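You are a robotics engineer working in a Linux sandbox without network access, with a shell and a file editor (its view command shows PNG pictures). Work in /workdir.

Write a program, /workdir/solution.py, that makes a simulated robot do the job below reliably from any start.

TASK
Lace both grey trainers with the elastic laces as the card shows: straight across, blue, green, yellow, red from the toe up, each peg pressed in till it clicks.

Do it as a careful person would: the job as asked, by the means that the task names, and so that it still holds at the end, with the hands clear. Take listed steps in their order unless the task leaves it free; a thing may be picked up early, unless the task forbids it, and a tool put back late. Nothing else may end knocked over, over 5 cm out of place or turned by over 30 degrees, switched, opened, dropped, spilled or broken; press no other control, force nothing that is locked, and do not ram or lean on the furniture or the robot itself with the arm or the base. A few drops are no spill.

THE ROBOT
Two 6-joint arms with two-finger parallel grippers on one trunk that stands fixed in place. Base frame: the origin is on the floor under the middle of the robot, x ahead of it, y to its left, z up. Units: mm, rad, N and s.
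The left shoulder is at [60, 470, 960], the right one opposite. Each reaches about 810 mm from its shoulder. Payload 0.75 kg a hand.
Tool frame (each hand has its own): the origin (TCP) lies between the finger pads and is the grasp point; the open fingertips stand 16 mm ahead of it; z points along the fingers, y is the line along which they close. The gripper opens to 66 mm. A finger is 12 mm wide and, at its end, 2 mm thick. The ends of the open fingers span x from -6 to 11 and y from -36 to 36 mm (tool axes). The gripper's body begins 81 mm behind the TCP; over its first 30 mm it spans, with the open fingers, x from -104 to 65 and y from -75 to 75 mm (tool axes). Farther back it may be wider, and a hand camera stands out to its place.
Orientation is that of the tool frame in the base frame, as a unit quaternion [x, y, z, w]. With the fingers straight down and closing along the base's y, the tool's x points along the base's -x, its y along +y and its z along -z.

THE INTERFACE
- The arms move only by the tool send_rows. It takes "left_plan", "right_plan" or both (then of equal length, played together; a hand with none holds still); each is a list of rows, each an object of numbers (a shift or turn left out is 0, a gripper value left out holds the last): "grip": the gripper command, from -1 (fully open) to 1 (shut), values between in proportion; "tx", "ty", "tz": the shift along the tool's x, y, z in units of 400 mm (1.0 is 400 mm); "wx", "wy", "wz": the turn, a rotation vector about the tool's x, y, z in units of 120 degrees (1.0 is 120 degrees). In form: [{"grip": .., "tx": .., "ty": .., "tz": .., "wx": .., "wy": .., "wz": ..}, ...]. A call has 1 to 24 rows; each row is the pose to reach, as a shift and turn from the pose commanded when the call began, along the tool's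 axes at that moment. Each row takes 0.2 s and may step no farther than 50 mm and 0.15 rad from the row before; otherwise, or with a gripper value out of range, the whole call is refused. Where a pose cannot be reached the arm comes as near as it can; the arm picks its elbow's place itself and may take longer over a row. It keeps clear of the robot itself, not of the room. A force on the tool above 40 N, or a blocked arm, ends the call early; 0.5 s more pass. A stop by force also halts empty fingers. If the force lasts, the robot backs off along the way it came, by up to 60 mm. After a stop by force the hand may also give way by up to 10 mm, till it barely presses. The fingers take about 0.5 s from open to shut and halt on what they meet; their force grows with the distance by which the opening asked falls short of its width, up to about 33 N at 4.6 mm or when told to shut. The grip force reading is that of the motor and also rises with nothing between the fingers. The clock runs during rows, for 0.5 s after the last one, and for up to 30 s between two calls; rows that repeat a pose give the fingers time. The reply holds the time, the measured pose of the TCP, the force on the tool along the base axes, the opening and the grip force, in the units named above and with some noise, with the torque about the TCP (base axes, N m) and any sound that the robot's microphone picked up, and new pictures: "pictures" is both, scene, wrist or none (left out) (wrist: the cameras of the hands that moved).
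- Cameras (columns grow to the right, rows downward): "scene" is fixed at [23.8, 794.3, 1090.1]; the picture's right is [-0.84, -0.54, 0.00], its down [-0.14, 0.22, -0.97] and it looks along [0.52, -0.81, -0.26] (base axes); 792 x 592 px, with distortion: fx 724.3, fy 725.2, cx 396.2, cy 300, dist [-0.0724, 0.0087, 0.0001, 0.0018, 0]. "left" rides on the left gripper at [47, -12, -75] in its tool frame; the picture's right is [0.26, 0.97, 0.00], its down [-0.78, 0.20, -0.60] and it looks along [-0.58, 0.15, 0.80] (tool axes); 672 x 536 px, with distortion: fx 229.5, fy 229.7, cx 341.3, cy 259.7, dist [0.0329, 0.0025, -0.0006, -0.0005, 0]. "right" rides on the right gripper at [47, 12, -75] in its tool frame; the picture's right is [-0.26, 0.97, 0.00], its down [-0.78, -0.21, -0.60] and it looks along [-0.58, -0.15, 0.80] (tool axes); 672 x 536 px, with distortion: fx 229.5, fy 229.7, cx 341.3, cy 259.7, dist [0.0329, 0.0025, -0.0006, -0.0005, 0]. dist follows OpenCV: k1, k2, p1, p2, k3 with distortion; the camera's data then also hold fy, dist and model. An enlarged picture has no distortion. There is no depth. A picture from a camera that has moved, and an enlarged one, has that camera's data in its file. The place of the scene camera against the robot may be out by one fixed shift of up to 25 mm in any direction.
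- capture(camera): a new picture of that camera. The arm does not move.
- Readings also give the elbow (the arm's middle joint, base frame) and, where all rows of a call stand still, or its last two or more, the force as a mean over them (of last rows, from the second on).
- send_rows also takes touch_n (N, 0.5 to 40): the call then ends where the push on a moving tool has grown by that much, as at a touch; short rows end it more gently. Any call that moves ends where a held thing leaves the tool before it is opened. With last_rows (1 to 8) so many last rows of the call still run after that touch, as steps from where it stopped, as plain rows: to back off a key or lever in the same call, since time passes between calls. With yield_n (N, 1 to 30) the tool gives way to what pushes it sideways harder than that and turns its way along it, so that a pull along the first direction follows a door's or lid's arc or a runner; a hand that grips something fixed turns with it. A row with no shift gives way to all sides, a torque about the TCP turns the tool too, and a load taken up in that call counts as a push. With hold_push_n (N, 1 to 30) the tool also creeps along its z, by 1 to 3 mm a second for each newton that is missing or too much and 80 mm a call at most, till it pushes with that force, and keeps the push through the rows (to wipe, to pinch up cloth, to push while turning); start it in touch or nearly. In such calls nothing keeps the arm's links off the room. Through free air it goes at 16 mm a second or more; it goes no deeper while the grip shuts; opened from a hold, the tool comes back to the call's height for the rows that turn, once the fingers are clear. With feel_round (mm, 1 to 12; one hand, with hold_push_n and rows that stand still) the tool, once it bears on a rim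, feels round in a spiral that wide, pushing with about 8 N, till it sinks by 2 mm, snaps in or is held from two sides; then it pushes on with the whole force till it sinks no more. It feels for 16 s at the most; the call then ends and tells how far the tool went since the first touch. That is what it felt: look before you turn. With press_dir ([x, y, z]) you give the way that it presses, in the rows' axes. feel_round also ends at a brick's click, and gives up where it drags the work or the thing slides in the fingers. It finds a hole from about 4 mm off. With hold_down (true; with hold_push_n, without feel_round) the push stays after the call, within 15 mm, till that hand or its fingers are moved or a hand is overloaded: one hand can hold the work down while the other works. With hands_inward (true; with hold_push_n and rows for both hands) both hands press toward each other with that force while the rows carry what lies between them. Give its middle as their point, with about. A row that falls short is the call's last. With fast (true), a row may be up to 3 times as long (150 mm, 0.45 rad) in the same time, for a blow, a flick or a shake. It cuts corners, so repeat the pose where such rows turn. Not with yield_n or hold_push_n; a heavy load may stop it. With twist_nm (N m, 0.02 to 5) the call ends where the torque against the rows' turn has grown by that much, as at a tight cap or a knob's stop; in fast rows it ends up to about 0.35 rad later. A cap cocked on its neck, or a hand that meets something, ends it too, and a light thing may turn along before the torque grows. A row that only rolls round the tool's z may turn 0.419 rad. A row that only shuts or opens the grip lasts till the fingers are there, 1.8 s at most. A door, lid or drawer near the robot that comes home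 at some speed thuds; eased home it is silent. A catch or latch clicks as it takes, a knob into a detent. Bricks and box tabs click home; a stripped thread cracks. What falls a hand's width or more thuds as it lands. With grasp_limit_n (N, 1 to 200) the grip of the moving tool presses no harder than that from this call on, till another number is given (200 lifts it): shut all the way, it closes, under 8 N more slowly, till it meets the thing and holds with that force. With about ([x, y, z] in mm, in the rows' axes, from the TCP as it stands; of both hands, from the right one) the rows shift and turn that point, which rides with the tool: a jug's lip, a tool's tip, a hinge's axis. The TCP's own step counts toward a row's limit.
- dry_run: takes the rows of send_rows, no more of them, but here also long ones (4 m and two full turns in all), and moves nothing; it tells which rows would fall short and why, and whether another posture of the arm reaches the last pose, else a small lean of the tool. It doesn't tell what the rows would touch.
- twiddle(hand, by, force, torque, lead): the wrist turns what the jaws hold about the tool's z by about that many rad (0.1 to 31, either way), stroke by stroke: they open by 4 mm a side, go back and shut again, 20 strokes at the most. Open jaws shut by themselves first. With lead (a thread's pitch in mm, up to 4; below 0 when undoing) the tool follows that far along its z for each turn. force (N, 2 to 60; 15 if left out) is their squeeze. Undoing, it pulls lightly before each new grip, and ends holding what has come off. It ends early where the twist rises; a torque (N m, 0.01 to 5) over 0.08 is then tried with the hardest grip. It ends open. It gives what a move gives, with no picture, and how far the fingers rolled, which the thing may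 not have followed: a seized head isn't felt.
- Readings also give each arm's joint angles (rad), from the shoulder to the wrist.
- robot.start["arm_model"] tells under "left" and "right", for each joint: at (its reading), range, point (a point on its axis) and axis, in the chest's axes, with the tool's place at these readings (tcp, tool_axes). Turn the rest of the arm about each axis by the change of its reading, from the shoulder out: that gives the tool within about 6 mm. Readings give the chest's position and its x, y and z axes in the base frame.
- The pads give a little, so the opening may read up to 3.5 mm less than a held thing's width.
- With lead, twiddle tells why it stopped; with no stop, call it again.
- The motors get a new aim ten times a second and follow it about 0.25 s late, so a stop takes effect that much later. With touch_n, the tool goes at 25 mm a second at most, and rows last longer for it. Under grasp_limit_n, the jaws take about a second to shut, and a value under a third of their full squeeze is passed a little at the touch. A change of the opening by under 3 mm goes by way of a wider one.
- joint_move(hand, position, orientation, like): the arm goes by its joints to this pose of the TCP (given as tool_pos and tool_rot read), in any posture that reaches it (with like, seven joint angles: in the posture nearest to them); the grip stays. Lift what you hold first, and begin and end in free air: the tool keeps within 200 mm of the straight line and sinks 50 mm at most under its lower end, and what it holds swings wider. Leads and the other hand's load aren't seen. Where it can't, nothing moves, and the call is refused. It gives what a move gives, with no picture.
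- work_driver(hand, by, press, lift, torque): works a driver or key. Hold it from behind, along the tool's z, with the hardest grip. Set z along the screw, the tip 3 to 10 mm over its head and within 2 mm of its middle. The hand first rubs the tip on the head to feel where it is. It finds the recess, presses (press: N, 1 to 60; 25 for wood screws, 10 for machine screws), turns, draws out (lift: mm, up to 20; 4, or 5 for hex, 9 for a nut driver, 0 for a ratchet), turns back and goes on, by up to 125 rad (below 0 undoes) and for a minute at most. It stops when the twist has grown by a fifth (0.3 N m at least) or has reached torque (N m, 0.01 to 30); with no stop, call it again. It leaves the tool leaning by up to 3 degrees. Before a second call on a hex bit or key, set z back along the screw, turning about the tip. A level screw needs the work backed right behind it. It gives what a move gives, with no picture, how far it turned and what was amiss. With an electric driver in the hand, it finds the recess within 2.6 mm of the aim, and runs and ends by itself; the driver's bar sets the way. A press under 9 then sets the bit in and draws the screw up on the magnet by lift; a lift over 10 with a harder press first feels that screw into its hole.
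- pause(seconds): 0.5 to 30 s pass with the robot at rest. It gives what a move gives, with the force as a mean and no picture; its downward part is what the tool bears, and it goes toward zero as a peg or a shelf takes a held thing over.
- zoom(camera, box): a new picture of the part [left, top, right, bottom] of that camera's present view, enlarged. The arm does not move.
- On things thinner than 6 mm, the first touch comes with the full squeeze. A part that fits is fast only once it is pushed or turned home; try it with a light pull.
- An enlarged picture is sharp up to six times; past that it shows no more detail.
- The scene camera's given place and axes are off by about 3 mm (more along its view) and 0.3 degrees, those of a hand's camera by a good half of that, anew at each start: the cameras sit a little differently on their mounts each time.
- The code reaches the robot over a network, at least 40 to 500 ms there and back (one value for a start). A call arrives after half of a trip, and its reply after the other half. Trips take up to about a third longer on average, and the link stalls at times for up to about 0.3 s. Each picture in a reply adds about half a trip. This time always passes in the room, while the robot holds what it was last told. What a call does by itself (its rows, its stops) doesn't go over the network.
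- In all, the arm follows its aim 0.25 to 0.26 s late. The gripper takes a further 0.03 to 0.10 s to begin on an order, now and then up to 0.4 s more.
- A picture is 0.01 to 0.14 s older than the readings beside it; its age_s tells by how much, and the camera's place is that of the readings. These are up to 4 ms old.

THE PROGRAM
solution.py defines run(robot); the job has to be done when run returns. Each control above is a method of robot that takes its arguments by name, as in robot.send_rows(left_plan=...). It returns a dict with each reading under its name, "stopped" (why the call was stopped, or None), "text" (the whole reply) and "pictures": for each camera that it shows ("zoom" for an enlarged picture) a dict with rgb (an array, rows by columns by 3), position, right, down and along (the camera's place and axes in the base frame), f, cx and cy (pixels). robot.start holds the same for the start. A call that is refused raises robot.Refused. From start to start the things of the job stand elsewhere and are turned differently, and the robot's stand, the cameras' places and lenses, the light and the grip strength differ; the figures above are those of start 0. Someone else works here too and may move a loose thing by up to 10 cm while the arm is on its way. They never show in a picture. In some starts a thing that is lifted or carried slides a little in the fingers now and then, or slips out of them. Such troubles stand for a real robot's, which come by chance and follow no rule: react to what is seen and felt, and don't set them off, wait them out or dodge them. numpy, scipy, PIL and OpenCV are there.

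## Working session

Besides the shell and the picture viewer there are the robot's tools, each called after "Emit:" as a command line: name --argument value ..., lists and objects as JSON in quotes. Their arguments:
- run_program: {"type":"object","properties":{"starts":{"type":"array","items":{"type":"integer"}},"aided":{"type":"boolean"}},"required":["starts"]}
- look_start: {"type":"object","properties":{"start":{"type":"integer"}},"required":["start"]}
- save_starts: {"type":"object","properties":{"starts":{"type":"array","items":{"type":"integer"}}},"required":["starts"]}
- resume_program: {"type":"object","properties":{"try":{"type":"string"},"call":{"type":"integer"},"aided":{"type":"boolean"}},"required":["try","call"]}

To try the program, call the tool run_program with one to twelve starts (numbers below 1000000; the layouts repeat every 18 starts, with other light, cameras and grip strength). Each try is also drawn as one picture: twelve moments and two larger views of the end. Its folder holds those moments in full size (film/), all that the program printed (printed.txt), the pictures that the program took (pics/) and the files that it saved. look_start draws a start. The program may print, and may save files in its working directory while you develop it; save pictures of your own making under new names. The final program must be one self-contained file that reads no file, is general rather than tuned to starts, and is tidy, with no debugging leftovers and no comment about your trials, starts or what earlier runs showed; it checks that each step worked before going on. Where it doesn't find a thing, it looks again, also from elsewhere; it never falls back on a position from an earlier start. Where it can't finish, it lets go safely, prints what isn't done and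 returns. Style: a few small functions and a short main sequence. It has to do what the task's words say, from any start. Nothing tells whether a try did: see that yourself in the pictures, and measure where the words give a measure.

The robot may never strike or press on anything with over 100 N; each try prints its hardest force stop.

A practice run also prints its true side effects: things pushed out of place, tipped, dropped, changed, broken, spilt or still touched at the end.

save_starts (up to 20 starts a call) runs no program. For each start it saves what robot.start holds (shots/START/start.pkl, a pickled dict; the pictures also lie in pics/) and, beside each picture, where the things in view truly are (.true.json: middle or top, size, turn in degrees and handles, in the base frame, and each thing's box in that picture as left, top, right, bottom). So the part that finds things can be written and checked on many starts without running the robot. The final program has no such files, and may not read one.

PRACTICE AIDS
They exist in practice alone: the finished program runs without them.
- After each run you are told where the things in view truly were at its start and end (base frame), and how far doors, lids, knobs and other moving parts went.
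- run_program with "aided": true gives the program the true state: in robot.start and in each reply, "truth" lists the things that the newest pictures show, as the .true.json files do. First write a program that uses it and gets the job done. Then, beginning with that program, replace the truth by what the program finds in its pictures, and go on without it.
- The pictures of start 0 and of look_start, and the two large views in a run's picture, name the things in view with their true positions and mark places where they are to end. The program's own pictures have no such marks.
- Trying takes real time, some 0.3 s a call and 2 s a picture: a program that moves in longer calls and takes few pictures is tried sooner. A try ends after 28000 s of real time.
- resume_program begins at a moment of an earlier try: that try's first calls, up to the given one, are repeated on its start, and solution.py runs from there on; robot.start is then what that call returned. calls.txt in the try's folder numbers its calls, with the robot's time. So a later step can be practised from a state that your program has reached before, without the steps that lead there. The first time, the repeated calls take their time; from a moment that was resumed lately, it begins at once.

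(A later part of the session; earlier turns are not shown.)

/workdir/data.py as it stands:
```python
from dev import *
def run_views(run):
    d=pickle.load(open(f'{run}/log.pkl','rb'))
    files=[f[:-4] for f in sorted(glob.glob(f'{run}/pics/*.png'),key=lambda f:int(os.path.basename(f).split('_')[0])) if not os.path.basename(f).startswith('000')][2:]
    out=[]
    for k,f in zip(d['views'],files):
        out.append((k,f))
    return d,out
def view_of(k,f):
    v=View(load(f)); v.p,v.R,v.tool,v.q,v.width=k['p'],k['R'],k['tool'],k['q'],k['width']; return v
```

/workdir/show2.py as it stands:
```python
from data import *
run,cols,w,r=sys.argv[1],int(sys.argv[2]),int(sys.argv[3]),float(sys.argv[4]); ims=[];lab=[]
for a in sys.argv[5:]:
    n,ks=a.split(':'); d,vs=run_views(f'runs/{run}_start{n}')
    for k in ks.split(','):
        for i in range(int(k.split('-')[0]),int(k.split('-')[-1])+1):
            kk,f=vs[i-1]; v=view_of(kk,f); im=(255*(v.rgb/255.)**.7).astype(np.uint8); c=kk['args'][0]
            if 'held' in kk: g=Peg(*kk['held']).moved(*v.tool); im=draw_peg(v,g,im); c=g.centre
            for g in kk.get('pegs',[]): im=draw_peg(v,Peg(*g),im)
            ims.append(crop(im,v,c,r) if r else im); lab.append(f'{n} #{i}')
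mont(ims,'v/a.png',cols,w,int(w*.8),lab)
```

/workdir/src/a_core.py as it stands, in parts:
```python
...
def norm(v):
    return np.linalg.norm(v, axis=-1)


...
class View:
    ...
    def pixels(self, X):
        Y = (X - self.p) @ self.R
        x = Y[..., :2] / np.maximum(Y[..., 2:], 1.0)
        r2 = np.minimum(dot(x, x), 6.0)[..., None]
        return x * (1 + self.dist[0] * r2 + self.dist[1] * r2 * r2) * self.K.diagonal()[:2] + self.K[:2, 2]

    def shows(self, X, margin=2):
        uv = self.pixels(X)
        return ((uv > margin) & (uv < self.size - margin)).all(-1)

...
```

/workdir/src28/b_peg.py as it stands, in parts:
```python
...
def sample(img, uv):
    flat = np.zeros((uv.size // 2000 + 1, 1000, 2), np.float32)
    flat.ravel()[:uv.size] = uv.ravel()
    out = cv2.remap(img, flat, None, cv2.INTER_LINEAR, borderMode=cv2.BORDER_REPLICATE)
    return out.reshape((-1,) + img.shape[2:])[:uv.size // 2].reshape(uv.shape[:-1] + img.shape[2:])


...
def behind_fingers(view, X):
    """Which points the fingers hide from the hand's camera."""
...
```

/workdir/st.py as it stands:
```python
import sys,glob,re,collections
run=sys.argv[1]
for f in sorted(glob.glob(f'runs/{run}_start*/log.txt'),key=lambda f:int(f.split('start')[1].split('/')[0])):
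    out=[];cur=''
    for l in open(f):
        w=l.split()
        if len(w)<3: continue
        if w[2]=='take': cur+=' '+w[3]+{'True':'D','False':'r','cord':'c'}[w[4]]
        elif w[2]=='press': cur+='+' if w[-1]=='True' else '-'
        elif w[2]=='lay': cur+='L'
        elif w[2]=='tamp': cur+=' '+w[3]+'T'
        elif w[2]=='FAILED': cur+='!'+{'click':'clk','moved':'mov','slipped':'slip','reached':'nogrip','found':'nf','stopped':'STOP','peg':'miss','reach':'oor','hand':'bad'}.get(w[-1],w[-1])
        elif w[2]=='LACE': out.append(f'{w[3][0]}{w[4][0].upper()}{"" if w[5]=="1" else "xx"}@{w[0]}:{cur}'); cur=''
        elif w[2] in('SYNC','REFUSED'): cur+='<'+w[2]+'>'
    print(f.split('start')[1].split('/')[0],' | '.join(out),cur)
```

```bash
cd /workdir && cp -r src src29; python st.py 029 | sed -E 's/ \| [lr][BGYR]@[0-9]+: *(\||$)/ |/g; s/( \|)+ *$//' | cut -c1-900
```

```text
18 lB@314: 1cL 1D+ 0D!badL 0D+ | rB@651: 0rL 0D+ 1rL 1r!miss!nogrip 1D!finger 1D!finger 1r!miss 1cL 1cL 1D+ | lG@797: 3rL 3D+ 2D+ | rG@911: 2D+ 3D+ | lY@1020: 5D+ 4D+ | rY@1417: 4rL 4rL 4D+!nogrip 5D!finger 5D!miss 5rL 5rL 5rL 5D!miss 5D+ | lR@1566: 7rL 7D+ 6D+ | rR@1714: 6rL 6D+ 7D+ | rB@1734: | rG@1753: | rY@1774: | rR@1794: 
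21 lB@273: 1D+ 0D+ | rB@439: 0rL 0D+ 1D+ | lG@559: 3D-+ 2D+ | rG@739: 2D+ 3D-!clk 3cL 3D+ | lY@875: 5rL 5D+ 4D+ | rY@1189: 4D!miss 4D+ 5D----!eyeletL 5D!badL 5D+ | lR@1382: 7D+ 6D+ | rR@1740: 6D+ 7cL 7D-!clk 7T- 7T- 7T- 7D!finger 7D---+ | rB@1761: | rG@1781: | rY@1802: | rR@1821: 
23 lB@291: 1D+ 0D+ | rB@446: 0rL 0D+ 1D+ | lG@551: 3D+ 2D+ | rG@717: 2rL 2D+ 3D+ | lY@883: 5rL 5D+ 4D!mov 4D+ | rY@1004: 4D+ 5D+ | lR@1158: 7rL 7D+ 6D+ | rR@1280: 6D+ 7D+ | rB@1301: | rG@1323: | rY@1345: | rR@1366: 
24 lB@438: 1D+ 0rL 0D!miss 0rL 0D-!clk 0rL 0rL 0D+ | rBxx@964: 1rL 1rL 1D-!clk 1D!badL 1D!nfL 1D!nfL 1r!mov 1D+ 0D!miss 0rL 0rL 0rL 0D!badL 0D+ | lG@1070: 3D+ 2D+ | rG@1169: 3D+ 2D+ | lY@1283: 5D+ 4D+ | rY@1514: 5r!slip 5rL 5D-!clk 5D+ 4D+ | lR@1889:!nf!nf!nf 7D+ 6D+ | rR@2030: 7rL 7D+ 6D+ | rB@2054: | rG@2072: | rY@2097: | rR@2115: 
26 lB@268: 1D+ 0D-!clk 0T+ | rB@435: 1rL 1D+ 0D+ | lG@559: 3D+ 2D+ | rG@683: 3D+ 2D+ | lY@799: 5D+ 4D+ | rY@951: 5rL 5D+ 4D+ | lR@1110: 7rL 7D+ 6D+ | rR@1249: 7D+ 6D-+ | rB@1272: | rG@1293: | rY@1315: | rR@1336: 
27 lB@445: 1rL 1c!miss 1rL 1rL 1D+ 0D+ | rB@580: 1D+ 0D+ | lG@702: 3D+ 2D+ | rG@862: 3rL 3D+ 2D+ | lY@1033: 5rL 5D+ 4D+ | rY@1207: 5rL 5D+ 4D+ | lRxx@1752: 7r!miss 7r!miss 7r!mov 7r!miss 7r!STOP 7r!finger 7r!miss 7c!STOP 7r!mov 7r!mov 7c!mov 7r!miss 7r!finger 7D!miss | rR@1870: 7D+ 6D+ | rB@1895: | rG@1917: | rY@1947: | lR@2143: 7rL 7D+ 6D+
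28 lB@279: 1rL 1D+ 0D+ | rB@451: 1cL 1cL 1D+ 0D+ | lG@556: 3D+ 2D+ | rG@666: 3D+ 2D+ | lY@782: 5D+ 4D+ | rY@887: 5D+ 4D+ | lR@1028: 7rL 7D+ 6D+ | rR@1222: 7rL 7D+ 6D+ | rB@1246: | rG@1264: | rY@1293: | rR@1314: 
30 lB@239: 1D+ 0D+ | rBxx@678: 0rL 0D+ 1r!miss 1rL 1D!miss 1rL 1D!miss 1cL 1cL 1cL 1cL 1cL!nogrip 1D+ | lG@782: 3D+ 2D+ | rG@945: 2rL 2D!STOP 2D+ 3D+ | lY@1124: 5rL 5D!STOP 5D+ 4D+ | rY@1232: 4D+ 5D+ | lR@1367: 7rL 7D+ 6D+ | rR@1675: 6D-!clk 6rL 6D-!clk 6rL 6D+ 7D+ | rB@1697: | rG@1718: | rY@1738: | rR@1758: 
32 lB@271: 1D+ 0rL 0D+ | rB@434: 1rL 1D+ 0D+ | lG@551: 3D+ 2D+ | rG@660: 3D+ 2D+ | lY@814: 5rL 5D+ 4D+ | rY@936: 5D+ 4D+ | lR@1141: 7D!STOP 7rL 7D+ 6D+ | rR@1310: 7D+ 6D--+ | rB@1330: | rG@1355: | rY@1376: | rR@1397: 
33 lB@302: 1D+ 0D+ | rB@423: 1D+ 0D+ | lG@570: 3D+ 2D+ | rG@754: 3cL 3D+ 2D+ | lY@943: 5D!badL 5D+ 4D+ | rY@1072: 5D+ 4D+ | lR@1199: 7D+ 6D+ | rR@1324: 7D+ 6D+ | rB@1348: | rG@1373: | rY@1408: | rR@1432: 
34 lBxx@431: 0D+!nf!nf!nf!nf!nf!nf!nf!nf!nf!nf!nf!nf!nf | rBxx@681: 1D+!nf!nf!nf!nf!nf!nf!nf!nf!nf!nf!nf!nf!nf | lG@897: 2D+ 3D!badL 3D-!clk 3T+ | rG@1170: 3rL 3D!nfL 3D+ 2D!badL 2D+ | lY@1295: 4D+ 5D+ | rY@1462: 5rL 5D+ 4D+ | lR@1721: 6D-!clk 6T+ 7D!miss 7cL 7D--+  7cL 7rL 7rL 7rL 7rL 7rL 7rL 7rL 7rL 7rL
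35 lB@286: 1rL 1D+ 0D+ | rB@418: 1D!miss 1D+ 0D+ | lG@573: 3rL 3D+ 2D+ | rG@694: 3D+ 2D+ | lY@805: 5D+ 4D+ | rY@914: 5D+ 4D+ | lR@1161: 7rL 7rL 7D+ 6D!badL 6D+ | rRxx@2122: 7D!miss!nf!nf!nf!nf!nf!nf!nf!nf!nf!nf!nf!nf!nf | rB@2144: | rG@2165: | rY@2201: 
```

```bash
cd /workdir && awk '$1<=330' runs/029_start34/log.txt | cut -c1-220 | tail -32; echo; awk '$1>=1155 && $1<=1300' runs/029_start35/log.txt | cut -c1-240
```

```text
203 #43   held [ 1.   0.1 12.4] was [ 2.9 13.9] [65. 65.  0.] 2 10.7 
223 #44   held [ 1.2  0.1 11.9] was [ 1.  12.4] [65. 65.  1.] 3 10.7 
223 #44   shoe [[0, 1]] [ 0.  -0.1] -0.0 [0.1 0.1]
223 #44   seat 0 [9. 0.] 0.3
234 #44   press 8 [[-0.2 -0.6 10.1] 2 [0.0 -0.5 9.4] [-0.1 -0.3 8.3] [-0.1 -0.2 7.5] [0.1 -0.1 7.0] [0.1 -0.3 3.3]] [-6.  0. 12.] True
249 #46   shoe [[1, 2, 3, 5], [1, 2, 3, 4]] [ 2.2 -1.9] -1.9 [0.1 0.1 0.1 0.  0.1 0.1 0.1 0. ]
249 #46  see blue [] 2
258 #48   shoe [[1, 2, 3], [1, 2, 3, 4, 5]] [ 0.3 -0. ] -0.1 [0.1 0.1 0.1 0.  0.  0.  0.  0.1]
258 #48  see blue [] 2
258 #48  FAILED the lace was not found
266 #50   shoe [[1, 2, 3], [1, 2, 3, 4, 5, 7]] [-0.2  0. ] 0.1 [0.  0.  0.  0.  0.1 0.  0.1 0.1 0. ]
266 #50  see blue [] 2
274 #52   shoe [[1, 2, 3], [1, 2, 3, 4]] [-0.  -0.2] -0.0 [0.1 0.1 0.1 0.1 0.1 0.1 0.1]
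274 #52  see blue [] 2
274 #52  FAILED the lace was not found
282 #54   shoe [[1, 2, 3], [1, 2, 4, 6]] [0.  0.2] 0.0 [0.1 0.  0.1 0.1 0.1 0.1 0. ]
282 #54  see blue [] 2
289 #56   shoe [[1, 2, 3, 4, 5], [1, 2, 4, 6]] [-0.3 -0. ] -0.1 [0.1 0.1 0.1 0.1 0.2 0.2 0.2 0.2 0.2]
289 #56  see blue [] 2
289 #56  FAILED the lace was not found
297 #58   shoe [[1, 2, 3, 4, 5], [1, 2, 3, 4]] [0.2 0.2] -0.0 [0.1 0.1 0.1 0.1 0.2 0.1 0.1 0.2 0.2]
297 #58  see blue [] 2
304 #60   shoe [[1, 2, 3], [1, 2, 3, 4, 5]] [0.2 0.1] -0.0 [0.1 0.2 0.1 0.1 0.1 0.1 0.2 0.1]
304 #60  see blue [] 1
304 #60  FAILED the lace was not found
311 #62   shoe [[1, 2, 3], [1, 2, 3, 4]] [-0.2 -0.1] 0.1 [0.1 0.2 0.1 0.1 0.1 0.1 0.1]
311 #62  see blue [] 1
319 #64   shoe [[1, 2, 3], [1, 2, 3, 4]] [ 0. -0.] -0.0 [0.  0.2 0.1 0.1 0.1 0.1 0.1]
319 #64  see blue [] 2
319 #64  FAILED the lace was not found
325 #66   shoe [[1, 2, 3, 4], [1, 2, 3, 5]] [ 0.1 -0.2] 0.1 [0.1 0.1 0.2 0.1 0.1 0.2 0.2 0.1]
325 #66  see blue [] 2

1161 #135   shoe [[1, 2, 3, 4, 5, 6, 7], [2, 3, 5, 6, 7]] [ 0.  -0.2] -0.1 [0.2 0.  0.1 0.2 0.4 0.6 0.4 0.4 0.3 0.2 0.7 0.5]
1161 #135  see red ['(-36 32 14|-0.2 -0.3 -0.9|0.1 -0.9 0.3)', '(-36 -33 12|-0.1 0.4 -0.9|0.4 0.9 0.3)'] 2
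1161 #135   seated 6 True [ 0.7 -0.1 -0.8] 3.0
1161 #135   seated 7 True [ 0.6 -0.3 -0. ] 9.0
1161 #135 LACE left red 1
1171 #137  see red ['(-89 137 -72|-0.9 -0.5 -0.0|0.5 -0.8 0.3)', '(-56 79 -72|-0.9 -0.5 -0.0|-0.5 0.8 0.3)'] 2
1171 #137   plan 0 7.7 1000.0 roll 110 slant 95 flip 1 lean 6
1171 #137   plan 0 9.7 0.7 roll -110 slant 65 flip 0 lean 25
1171 #137   plan 5 7.7 2.5 roll 110 slant 95 flip 0 lean 6
1171 #137   plan 5 10.3 1.5 roll -120 slant 85 flip 1 lean 15
1171 #137  take 7 True roll -110 slant 65 flip 0 lean 25 right
1178 #138   track [0.  0.  0.1] 6
1183 #138   at [ 1.1  0.2 -0.7] 0 width 0.0
1183 #138  FAILED the grip missed the peg
1195 #140  see red [] 0
1258 #157  see red [] 3
1266 #159  see red [] 4
1266 #159  FAILED the lace was not found
```

```bash
cd /workdir && python show2.py 029 4 400 0 34:43-48 35:136-140,141 && echo ok
```

```text
ok
```

View /workdir/v/a.png

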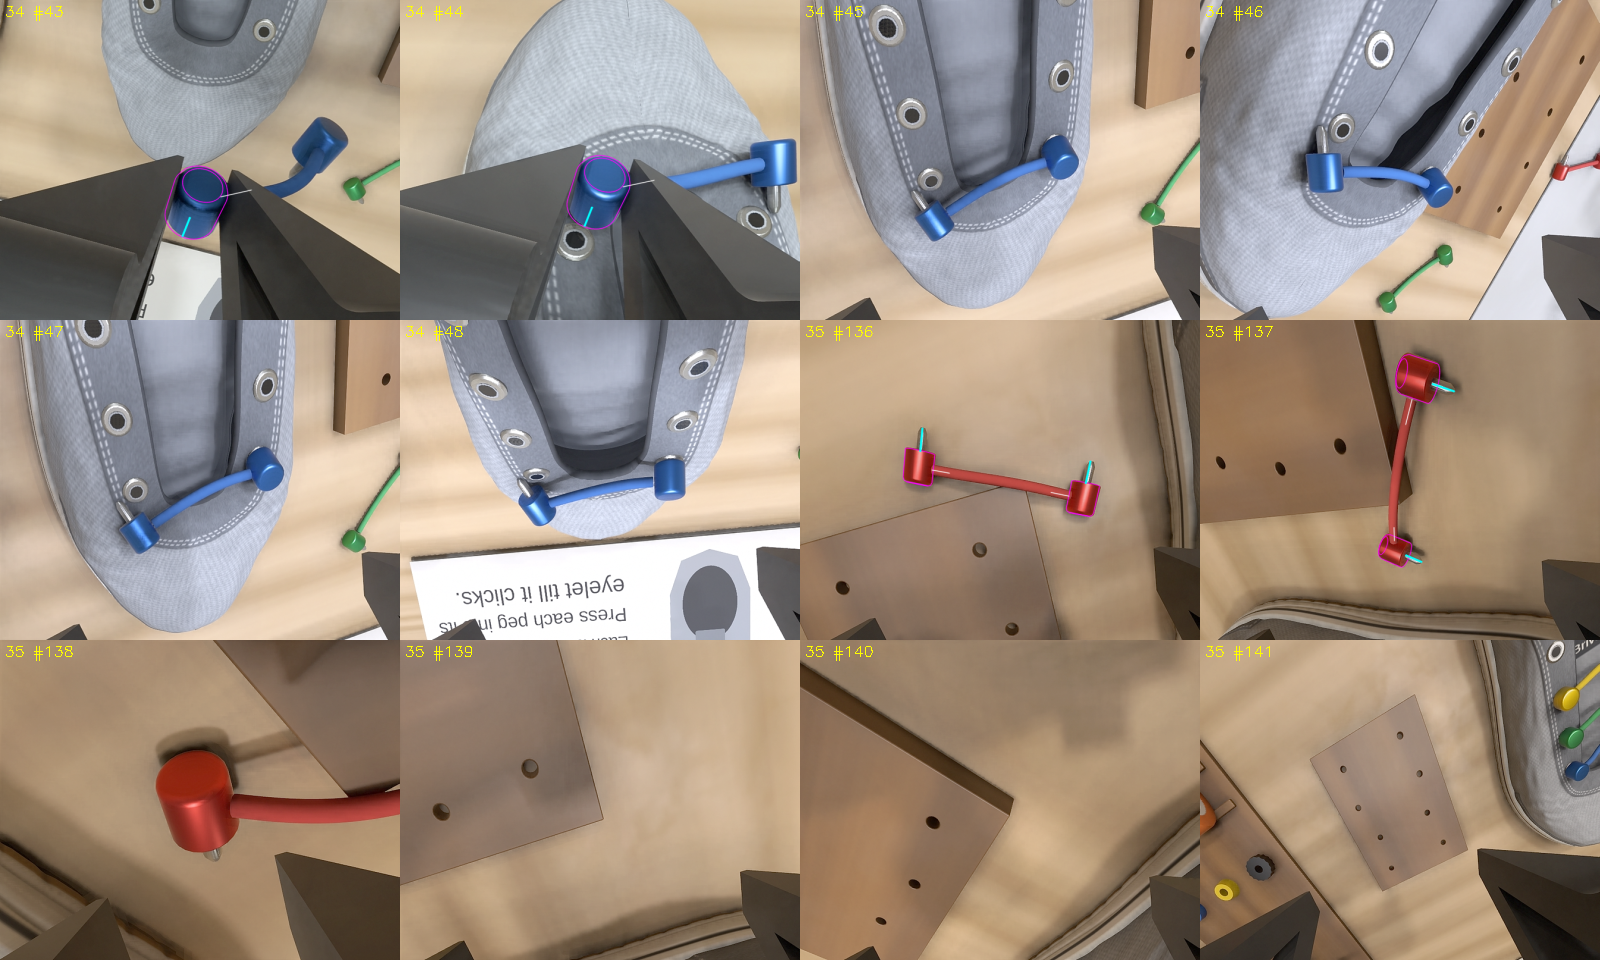

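```bash
cd /workdir && cat > t63.py <<'E'
from data import *
P=np.array([[x,y,z] for x,z in ((25,-4),(0,1),(-25,5.5)) for y in (-28,28)]+[[75,0,-17],[90,0,-20],[75,15,-17],[75,-15,-17]])
for run,ns in (('028',(1,2,3,4,7,11,13,17)),('029',(18,21,23,24,26,27,28,30,32,33,34,35))):
  for n in ns:
    d,vs=run_views(f'runs/{run}_start{n}'); out=[]
    for side in ('left','right'):
        o=d['out'][side]; r=[]
        for k,f in vs:
            if k['side']==side and 'calibrate' in k['by'] and norm(k['args'][0]-o['p'])<40:
                v=view_of(k,f); X=o['p']+P@o['R'].T; ok=v.shows(X,8)&~behind_fingers(v,X)
                c=sample(cv2.blur(v.rgb.astype(np.float32),(7,7)),v.pixels(X[ok]))
                r.append(np.r_[np.median(c[:,[0,2]]/c[:,1:2],axis=0),np.median(c)])
        r=np.array(r); out.append('%s r/g %.3f±%.3f b/g %.3f±%.3f lum %3.0f-%3.0f'%(side[0],np.median(r[:,0]),r[:,0].std(),np.median(r[:,1]),r[:,1].std(),r[:,2].min(),r[:,2].max()))
    print(n,' | '.join(out))
E
python t63.py
```

```text
1 l r/g 0.998±0.020 b/g 0.982±0.034 lum 119-141 | r r/g 1.008±0.002 b/g 0.961±0.004 lum 116-147
2 l r/g 0.998±0.003 b/g 1.029±0.008 lum  86-120 | r r/g 1.057±0.007 b/g 1.000±0.009 lum  92-115
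3 l r/g 0.970±0.004 b/g 1.016±0.009 lum  80-100 | r r/g 0.965±0.010 b/g 1.009±0.019 lum  80-124
4 l r/g 1.039±0.002 b/g 0.983±0.006 lum  90-118 | r r/g 1.107±0.001 b/g 0.960±0.007 lum 103-161
7 l r/g 0.946±0.007 b/g 1.065±0.013 lum 123-159 | r r/g 1.028±0.009 b/g 0.996±0.018 lum 113-159
11 l r/g 1.001±0.015 b/g 1.004±0.033 lum  55- 84 | r r/g 1.015±0.003 b/g 1.030±0.011 lum 126-184
13 l r/g 0.964±0.005 b/g 1.037±0.010 lum 123-137 | r r/g 0.935±0.004 b/g 1.051±0.009 lum 136-188
17 l r/g 0.998±0.005 b/g 1.002±0.009 lum  66-110 | r r/g 0.967±0.004 b/g 1.021±0.011 lum  92-126
18 l r/g 0.996±0.003 b/g 0.997±0.009 lum 107-158 | r r/g 1.055±0.022 b/g 0.957±0.030 lum 109-153
21 l r/g 1.039±0.003 b/g 0.974±0.007 lum  95-119 | r r/g 1.044±0.037 b/g 0.965±0.046 lum  90-157
23 l r/g 1.063±0.005 b/g 0.937±0.009 lum  94-121 | r r/g 1.054±0.002 b/g 0.942±0.007 lum  94-128
24 l r/g 1.015±0.003 b/g 0.965±0.006 lum  98-126 | r r/g 1.123±0.009 b/g 0.907±0.018 lum  78-113
26 l r/g 1.008±0.005 b/g 0.970±0.010 lum  98-127 | r r/g 1.071±0.004 b/g 0.923±0.006 lum 103-142
27 l r/g 0.983±0.003 b/g 1.025±0.008 lum  86-107 | r r/g 0.964±0.003 b/g 1.030±0.008 lum  95-130
28 l r/g 0.953±0.004 b/g 1.053±0.010 lum 102-145 | r r/g 0.973±0.003 b/g 1.030±0.007 lum 101-124
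30 l r/g 1.016±0.004 b/g 0.991±0.009 lum 115-152 | r r/g 0.998±0.003 b/g 0.994±0.007 lum  91-118
32 l r/g 1.056±0.006 b/g 0.968±0.010 lum  75-101 | r r/g 1.039±0.013 b/g 0.962±0.025 lum  87-108
33 l r/g 1.036±0.006 b/g 0.967±0.010 lum  61-114 | r r/g 1.056±0.007 b/g 0.950±0.010 lum  87-114
34 l r/g 0.923±0.006 b/g 1.093±0.014 lum 112-160 | r r/g 0.945±0.004 b/g 1.154±0.013 lum 144-177
35 l r/g 1.068±0.027 b/g 0.922±0.031 lum  69-114 | r r/g 1.026±0.004 b/g 1.006±0.009 lum  90-143
```

```bash
cd /workdir && cat > t64.py <<'E'
import sys,glob,re,collections,numpy as np
rows=[]
for run in sys.argv[1:]:
  for f in sorted(glob.glob(f'runs/{run}_start*/log.txt')):
    n=int(f.split('start')[1].split('/')[0])
    if run=='028' and n in (0,8,14): continue
    L=[l.split() for l in open(f) if len(l.split())>2]; plans=[]; onshoe=False
    for j,w in enumerate(L):
        if w[2]=='see': plans=[]; m=re.findall(r"'\((-?\d+) (-?\d+) (-?\d+)\|",' '.join(w)); onshoe=any(int(z)>-35 for _,_,z in m)
        if w[2]=='plan': plans.append(w)
        if w[2]=='take':
            g=w[5:13]; c=[float(p[4]) for p in plans if p[6:14]==g]
            res='ok'; off=None
            for v in L[j+1:]:
                if v[2] in('see','take','LACE','press'): break
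                if v[2]=='held' and off is None:
                    a=[float(x) for x in re.findall(r'-?\d+\.?\d*',' '.join(v[3:]))]; off=(a[0]-a[3],a[2]-a[4],a[5]-a[6],a[7])
                if v[2]=='FAILED': res=v[-1]; break
            rows.append((n,w[1],w[4],onshoe,int(w[6]),int(w[8]),int(w[10]),int(w[12]),c[0] if c else -1,res,off))
for on in (False,True):
    print('on shoe' if on else 'table')
    R=[r for r in rows if r[3]==on and r[2]!='cord' and r[9] not in('moved',)]
    for name,key in (('roll',lambda r:abs(r[4])),('slant',lambda r:r[5]),('cost',lambda r:int(min(r[8],10)//2*2))):
        print(' ',name,' '.join('%d:%d/%d'%(k,sum(r[9] in('peg','finger','slipped') for r in R if key(r)==k),sum(key(r)==k for r in R)) for k in sorted({key(r) for r in R})))
    print('  cord',collections.Counter(r[9] for r in rows if r[3]==on and r[2]=='cord'))
for r in rows:
    if r[9] in('peg','finger','slipped','hand'): print(r)
E
python t64.py 028 029
```

```text
table
  roll 50:1/2 60:2/13 70:1/22 80:0/97 90:5/118 100:0/6 110:1/1 120:0/1 130:1/1 140:1/1 160:2/3
  slant 15:1/1 35:1/1 45:0/4 55:0/74 65:3/74 75:0/29 85:1/25 95:0/33 105:0/3 115:0/2 135:0/5 145:7/13 155:1/1
  cost 0:6/190 2:1/37 4:1/20 6:3/9 8:2/8 10:1/1
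  cord Counter({'ok': 7, 'peg': 1, 'stopped': 1, 'moved': 1})
on shoe
  roll 10:1/4 20:1/3 30:0/7 40:1/30 50:1/75 60:0/30 70:1/23 80:1/21 90:2/13 100:0/1 120:1/1 130:1/1 160:3/4 170:1/1 180:0/1
  slant 5:0/10 15:1/16 25:0/3 35:1/6 45:4/14 55:2/97 65:2/27 75:1/21 85:0/2 95:0/6 105:2/9 115:1/4
  cost 0:4/177 2:3/26 4:3/6 6:3/3 8:1/3
  cord Counter({'ok': 10})
(1, '#62', 'False', False, -90, 145, 1, 35, 1.2, 'peg', None)
(17, '#61', 'True', True, 90, 75, 1, 3, 2.4, 'hand', (0.3999999999999999, 0.1999999999999993, -19.0, 9.0))
(3, '#84', 'True', False, 90, 65, 0, 20, 1.9, 'peg', None)
(18, '#46', 'True', True, -80, 75, 0, 10, 1.9, 'hand', (0.30000000000000027, 0.10000000000000142, 17.0, 8.0))
(18, '#70', 'False', True, -90, 115, 1, 44, 1.5, 'peg', None)
(18, '#75', 'True', True, 160, 45, 0, 46, 7.7, 'finger', None)
(18, '#78', 'True', True, 160, 45, 0, 48, 9.8, 'finger', None)
(18, '#81', 'False', True, -90, 105, 0, 40, 2.2, 'peg', None)
(18, '#161', 'True', True, 170, 55, 0, 53, 4.8, 'finger', None)
(18, '#164', 'True', True, -120, 65, 0, 26, 6.4, 'peg', None)
(18, '#181', 'True', True, -160, 55, 1, 45, 0.5, 'peg', None)
(21, '#122', 'True', False, 90, 65, 0, 24, 1.2, 'peg', None)
(21, '#144', 'True', True, -80, 55, 0, 13, 0.9, 'hand', (1.9, 1.4000000000000004, 35.0, 17.0))
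(21, '#208', 'True', True, -50, 15, 1, 33, 0.0, 'finger', None)
(24, '#50', 'True', True, -20, 35, 1, 30, 3.1, 'peg', None)
(24, '#91', 'True', True, -60, 55, 0, 25, 0.5, 'hand', (-1.6, -0.7000000000000011, 43.0, 21.0))
(24, '#129', 'True', True, 70, 75, 0, 24, 2.7, 'peg', None)
(24, '#144', 'True', True, 80, 85, 0, 23, 2.3, 'hand', (-0.19999999999999973, -0.5, 30.0, 14.0))
(24, '#189', 'False', False, -90, 85, 1, 13, 1.2, 'slipped', (-1.2000000000000002, -0.5, 18.0, 9.0))
(27, '#32', 'cord', False, 86, 92, 1, 1, 7.5, 'peg', None)
(27, '#134', 'False', False, -60, 145, 1, 38, 0.3, 'peg', None)
(27, '#139', 'False', False, -70, 145, 1, 39, 3.1, 'peg', None)
(27, '#149', 'False', False, -60, 145, 1, 37, 5.8, 'peg', None)
(27, '#159', 'False', False, -130, 145, 1, 39, 6.0, 'finger', None)
(27, '#167', 'False', False, -50, 145, 1, 36, 6.9, 'peg', None)
(27, '#191', 'False', False, -90, 155, 1, 29, 7.3, 'peg', None)
(27, '#196', 'False', False, -140, 145, 1, 40, 8.4, 'finger', None)
(27, '#199', 'True', False, -160, 35, 1, 42, 0.5, 'peg', None)
(30, '#59', 'False', True, -80, 105, 1, 33, 0.9, 'peg', None)
(30, '#66', 'True', True, -10, 45, 0, 35, 4.2, 'peg', None)
(30, '#73', 'True', True, -40, 45, 0, 43, 5.6, 'peg', None)
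(33, '#88', 'True', False, 80, 75, 0, 12, 3.7, 'hand', (0.3000000000000007, 0.09999999999999964, 7.0, 7.0))
(34, '#165', 'True', True, 80, 65, 0, 17, 0.9, 'hand', (2.5000000000000004, 1.5, 11.0, 6.0))
(34, '#197', 'True', True, -40, 55, 0, 37, 0.0, 'hand', (-4.2, -1.8999999999999986, 28.0, 22.0))
(34, '#250', 'True', True, 130, 65, 0, 14, 7.3, 'peg', None)
(35, '#44', 'True', False, -160, 15, 1, 51, 10.5, 'peg', None)
(35, '#127', 'True', True, -60, 55, 0, 51, 0.5, 'hand', (0.0, 0.0, 20.0, 16.0))
(35, '#137', 'True', False, -110, 65, 0, 25, 9.7, 'peg', None)
```

```bash
cd /workdir && awk '$1>=1207 && $1<=1760' runs/029_start27/log.txt | grep -v "plan" | cut -c1-200 | head -60; python show2.py 029 4 400 0 27:133-135,138-140,148-150,153-155
```

```text
1207 #130   shoe [[0, 1, 2, 3, 4, 5, 6, 7], [0, 1, 2, 3, 4, 5, 6, 7]] [ 0.3 -0.2] -0.1 [0.1 0.3 0.6 0.1 0.2 0.1 0.2 0.1 0.1 0.2 0.4 0.1 0.7 0.3 0.1 0.1]
1207 #130  see yellow ['(-11 -30 8|-0.2 0.2 -1.0|-0.2 1.0 0.2)', '(-11 30 8|-0.1 -0.2 -1.0|-0.2 -1.0 0.2)'] 3
1207 #130   seated 4 True [-0.3  0.   0.5] 9.0
1207 #130   seated 5 True [ 0.1 -0.1  0.2] 3.0
1207 #130 LACE right yellow 1
1218 #132  see red ['(-35 241 -70|-0.1 -0.1 1.0|-1.0 -0.2 -0.1)'] 2
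1229 #134  see red ['(-35 241 -70|-0.1 -0.1 1.0|-1.0 -0.2 -0.1)'] 2
1229 #134  take 7 False roll -60 slant 145 flip 1 lean 38 left
1236 #135   track [-0.  -0.5 -0.3] 18
1255 #135   at [ -0.7  -0.1 -15.2] 5 width 0.0
1255 #135  FAILED the grip missed the peg
1266 #137  see red ['(-35 241 -71|0.0 -0.1 1.0|-1.0 -0.2 -0.0)'] 1
1274 #139  see red ['(-35 241 -70|-0.1 -0.1 1.0|-1.0 -0.2 -0.1)'] 2
1274 #139  take 7 False roll -70 slant 145 flip 1 lean 39 left
1283 #140   track [-0.  -0.6 -0.3] 19
1301 #140   at [  0.   -0.7 -14.6] 5 width 0.0
1301 #140  FAILED the grip missed the peg
1314 #142  see red ['(-35 241 -70|-0.0 -0.2 1.0|-1.0 -0.2 -0.1)'] 1
1322 #144  see red ['(-36 241 -71|-0.0 -0.0 1.0|-1.0 -0.1 -0.0)', '(-105 243 -71|-0.0 -0.0 1.0|1.0 -0.2 0.0)'] 2
1322 #144  take 7 False roll -60 slant 135 flip 0 lean 46 left
1331 #145   track [0.1 0.9 0.8] 91
1331 #145  FAILED the lace has moved
1344 #147  see red ['(-35 241 -71|-0.0 -0.0 1.0|-1.0 -0.1 -0.0)'] 1
1352 #149  see red ['(-35 241 -71|-0.1 -0.1 1.0|-1.0 -0.2 -0.1)'] 2
1352 #149  take 7 False roll -60 slant 145 flip 1 lean 37 left
1359 #150   track [-0.1  0.1 -0. ] 22
1377 #150   at [ -0.9  -0.8 -14.7] 5 width 0.0
1377 #150  FAILED the grip missed the peg
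1387 #152  see red ['(-36 241 -71|-0.0 -0.0 1.0|-1.0 -0.1 -0.0)'] 1
1396 #154  see red ['(-35 241 -72|-0.0 -0.0 1.0|-1.0 -0.1 -0.0)', '(-105 244 -71|0.0 -0.0 1.0|1.0 -0.2 -0.0)'] 2
1396 #154  take 7 False roll 70 slant 145 flip 1 lean 36 left
1402 #155   track [0.5 0.1 0. ] 42
1412 #155 STOP ['stopped in row 5 (left hand): the force on the tool passed its limit at 42 N (the readings are from after the stop); the commanded pose is now the mea'] [ 0.9  0.5  2.3 -0.8  0.9 -0.5
1412 #155  FAILED the arm was stopped
1426 #157  see red ['(-36 241 -70|-0.1 -0.0 1.0|-1.0 -0.2 -0.1)'] 1
1433 #159  see red ['(-35 241 -70|-0.0 -0.1 1.0|-1.0 -0.2 -0.0)'] 1
1433 #159  take 7 False roll -130 slant 145 flip 1 lean 39 left
1442 #160   track [-0.3 -0.4 -0.3] 29
1459 #160   at [  1.8   5.1 -11.5]
1459 #160  FAILED something is in the way of a finger
1471 #162  see red [] 0
1483 #165  see red ['(-35 241 -70|-0.1 -0.1 1.0|-1.0 -0.2 -0.1)'] 1
1490 #167  see red ['(-35 241 -70|-0.0 -0.1 1.0|-1.0 -0.2 -0.1)'] 2
1490 #167  take 7 False roll -50 slant 145 flip 1 lean 36 left
1495 #168   track [-0.2 -0.4 -0.2] 19
1509 #168   at [ -0.4   0.7 -13.9] 5 width 0.0
1509 #168  FAILED the grip missed the peg
1521 #170  see red ['(-35 241 -71|-0.0 -0.1 1.0|-1.0 -0.2 -0.1)'] 1
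1528 #172  see red ['(-35 241 -70|-0.0 -0.1 1.0|-1.0 -0.2 -0.1)'] 2
1528 #172  take 7 cord roll -96 slant 145 flip 0 lean 40 left
1538 #173   track [-0.3  0.1 -0. ] 25
1549 #173 STOP ['stopped in row 8 (left hand): the force on the tool passed its limit at 44 N (the readings are from after the stop); the commanded pose is now the mea'] [ 0.8  0.6  1.8 -0.5  1.2 -2.1
1549 #173  FAILED the arm was stopped
1562 #175  see red ['(-36 240 -71|-0.0 0.0 1.0|-1.0 -0.1 -0.0)', '(-103 244 -67|0.3 0.1 0.9|0.9 -0.2 -0.3)'] 2
1562 #175  take 7 False roll 70 slant 125 flip 1 lean 42 left
1572 #176   track [-0.9  0.8  0. ] 69
1572 #176  FAILED the lace has moved
1584 #178  see red ['(-36 241 -71|0.0 -0.0 1.0|-1.0 -0.1 -0.0)', '(-105 244 -70|0.0 -0.1 1.0|1.0 -0.2 -0.0)'] 2
1584 #178  take 7 False roll -90 slant 135 flip 0 lean 47 left
1594 #179   track [-0.3  0.5  1.2] 124
```

View /workdir/v/a.png

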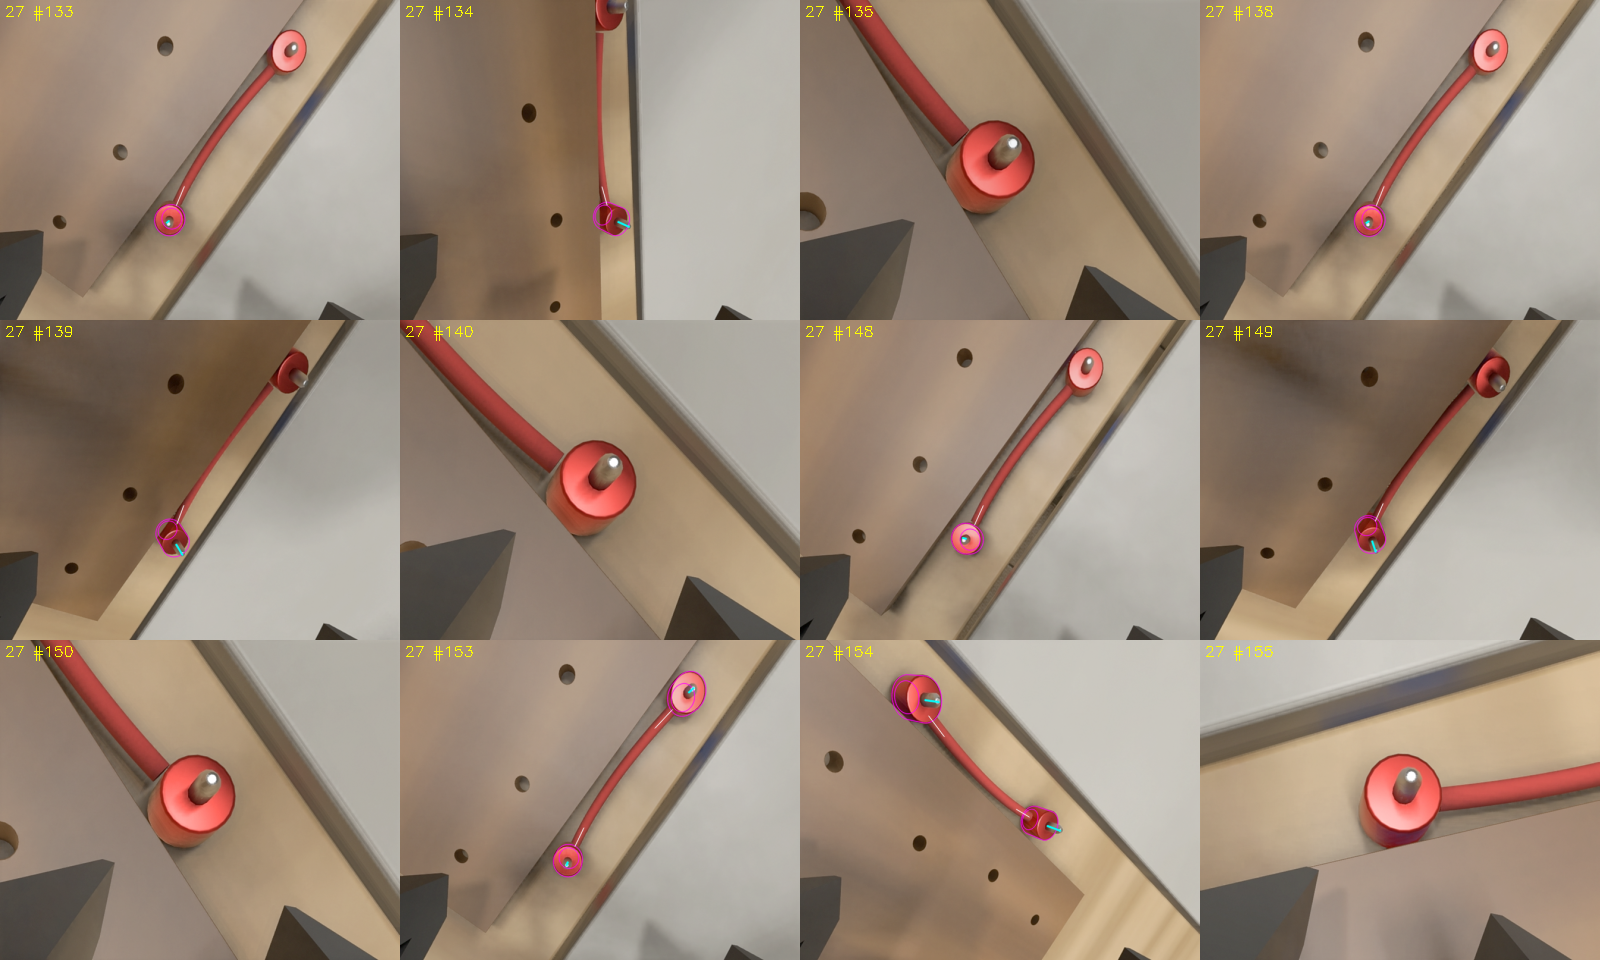

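```bash
cd /workdir && grep -h "board\|survey" runs/029_start27/log.txt | cut -c1-200; cat t53.py; awk '$1>=100 && $1<=330' runs/029_start27/log.txt | grep -v "plan\| shoe" | cut -c1-200 | head -40
```

```text
73 #13 board 7.84 [-41.3 158.6 -66.7]
73 #13 survey 0 {'blue': array([-96., 252.]), 'green': array([ 65., 198.]), 'yellow': array([172., 177.]), 'red': array([-74., 236.])}
126 #24 board 6.8 [ -22.6 -147.3  -66.8]
130 #25 board 6.8 [ -22.6 -147.3  -66.8]
134 #26 board 6.94 [ -22.4 -148.1  -66.8]
134 #26 survey 2 {'yellow': array([ -56., -139.]), 'red': array([ -13., -285.]), 'blue': array([-120., -129.]), 'green': array([-197., -130.])}
from data import *
LEVEL[0]=0
for n in (0,1,3,5,6,9,10,12,15,16):
    d,vs=run_views(f'runs/025_start{n}'); Bs=benches(n,d)
    for side in ('left','right'):
        B=Bs[side]; out=[]
        for kk,f in [x for x in vs if x[0]['side']==side and 'look_round' in x[0]['by']][:4]:
            B.board=None; B.board_score=5; B.find_board(view_of(kk,f))
            if B.board: out.append('%.1f(%.0f %.0f)'%(B.board_score,*(B.board[0]-B.shoe.p)[:2]))
            else: out.append('-')
        print(n,side[0],*out,end=' | ')
    print()
119 #23 calibrated right 10 0.25 [431.2 -99.4 818.8]
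126 #24 board 6.8 [ -22.6 -147.3  -66.8]
130 #25 board 6.8 [ -22.6 -147.3  -66.8]
134 #26 board 6.94 [ -22.4 -148.1  -66.8]
134 #26 survey 2 {'yellow': array([ -56., -139.]), 'red': array([ -13., -285.]), 'blue': array([-120., -129.]), 'green': array([-197., -130.])}
143 #28  see blue ['(-73 270 -71|0.0 -0.1 1.0|-0.8 -0.6 -0.0)', '(-115 233 -70|-0.0 0.0 1.0|0.7 0.7 -0.0)'] 3
143 #28  take 1 False roll -60 slant 145 flip 1 lean 36 left
148 #29   track [-0.3  0.2  0.1] 17
155 #29   at [-0.6  0.1 -0.8] 0 width 10.4
156 #30   held [ 5.3  0.4 13.7] was [ 4.2 14.6] [-136. -145.   18.] 6 10.4 
156 #30  lay (-20 194 -59|-0.9 -0.5 0.0|0.5 -0.9 -0.0)
199 #32  see blue ['(21 187 -70|-0.9 -0.2 0.5|0.1 -1.0 -0.1)', '(28 132 -72|-1.0 -0.1 0.0|-0.1 1.0 -0.0)'] 3
199 #32  take 1 cord roll 86 slant 92 flip 1 lean 1 left
204 #33   track [-0.1  0.  -0.1] 8
209 #33   at [-0.7  0.7 -0.7] 0 width 0.0
209 #33  FAILED the grip missed the peg
220 #35  see blue ['(21 187 -70|-0.9 -0.2 0.5|0.1 -1.0 -0.2)', '(29 132 -72|-1.0 -0.1 -0.1|-0.1 1.0 -0.1)'] 3
220 #35  take 1 False roll -80 slant 115 flip 1 lean 4 left
224 #36   track [-0.1  0.2 -0. ] 10
230 #36   at [-0.1 -0.2  0.1] 0 width 10.5
231 #37   held [ 3.   0.2 12.9] was [ 3.7 13.7] [-115. -115.   11.] 4 10.5 
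231 #37  lay (-66 153 -58|-0.5 -0.9 0.0|0.9 -0.5 -0.0)
274 #39  see blue ['(-59 135 -60|-0.4 -0.9 0.1|0.9 -0.5 -0.1)', '(-14 105 -72|-0.6 -0.8 0.1|-0.7 0.6 0.3)'] 2
274 #39  take 1 False roll -70 slant 95 flip 1 lean 12 left
280 #40   track [0.3 0.7 0.1] 20
286 #40   at [ 0.1 -1.1 -0.3] 0 width 10.5
287 #41   held [ 5.   0.1 14.2] was [ 4.3 14.1] [-91. -95.   6.] 4 10.5 
287 #41  lay (-70 138 -58|-0.0 -1.0 -0.0|1.0 -0.0 -0.0)
330 #43  see blue ['(-13 140 -60|0.0 -1.0 0.1|-1.0 -0.1 -0.1)', '(-68 135 -59|0.1 -1.0 0.1|1.0 0.1 -0.1)'] 2
330 #43  take 1 True roll 80 slant 55 flip 0 lean 42 left
```

```bash
cd /workdir && python show2.py 029 3 520 0 27:13,27,28,30,31,32
```

```text
(no output)
```

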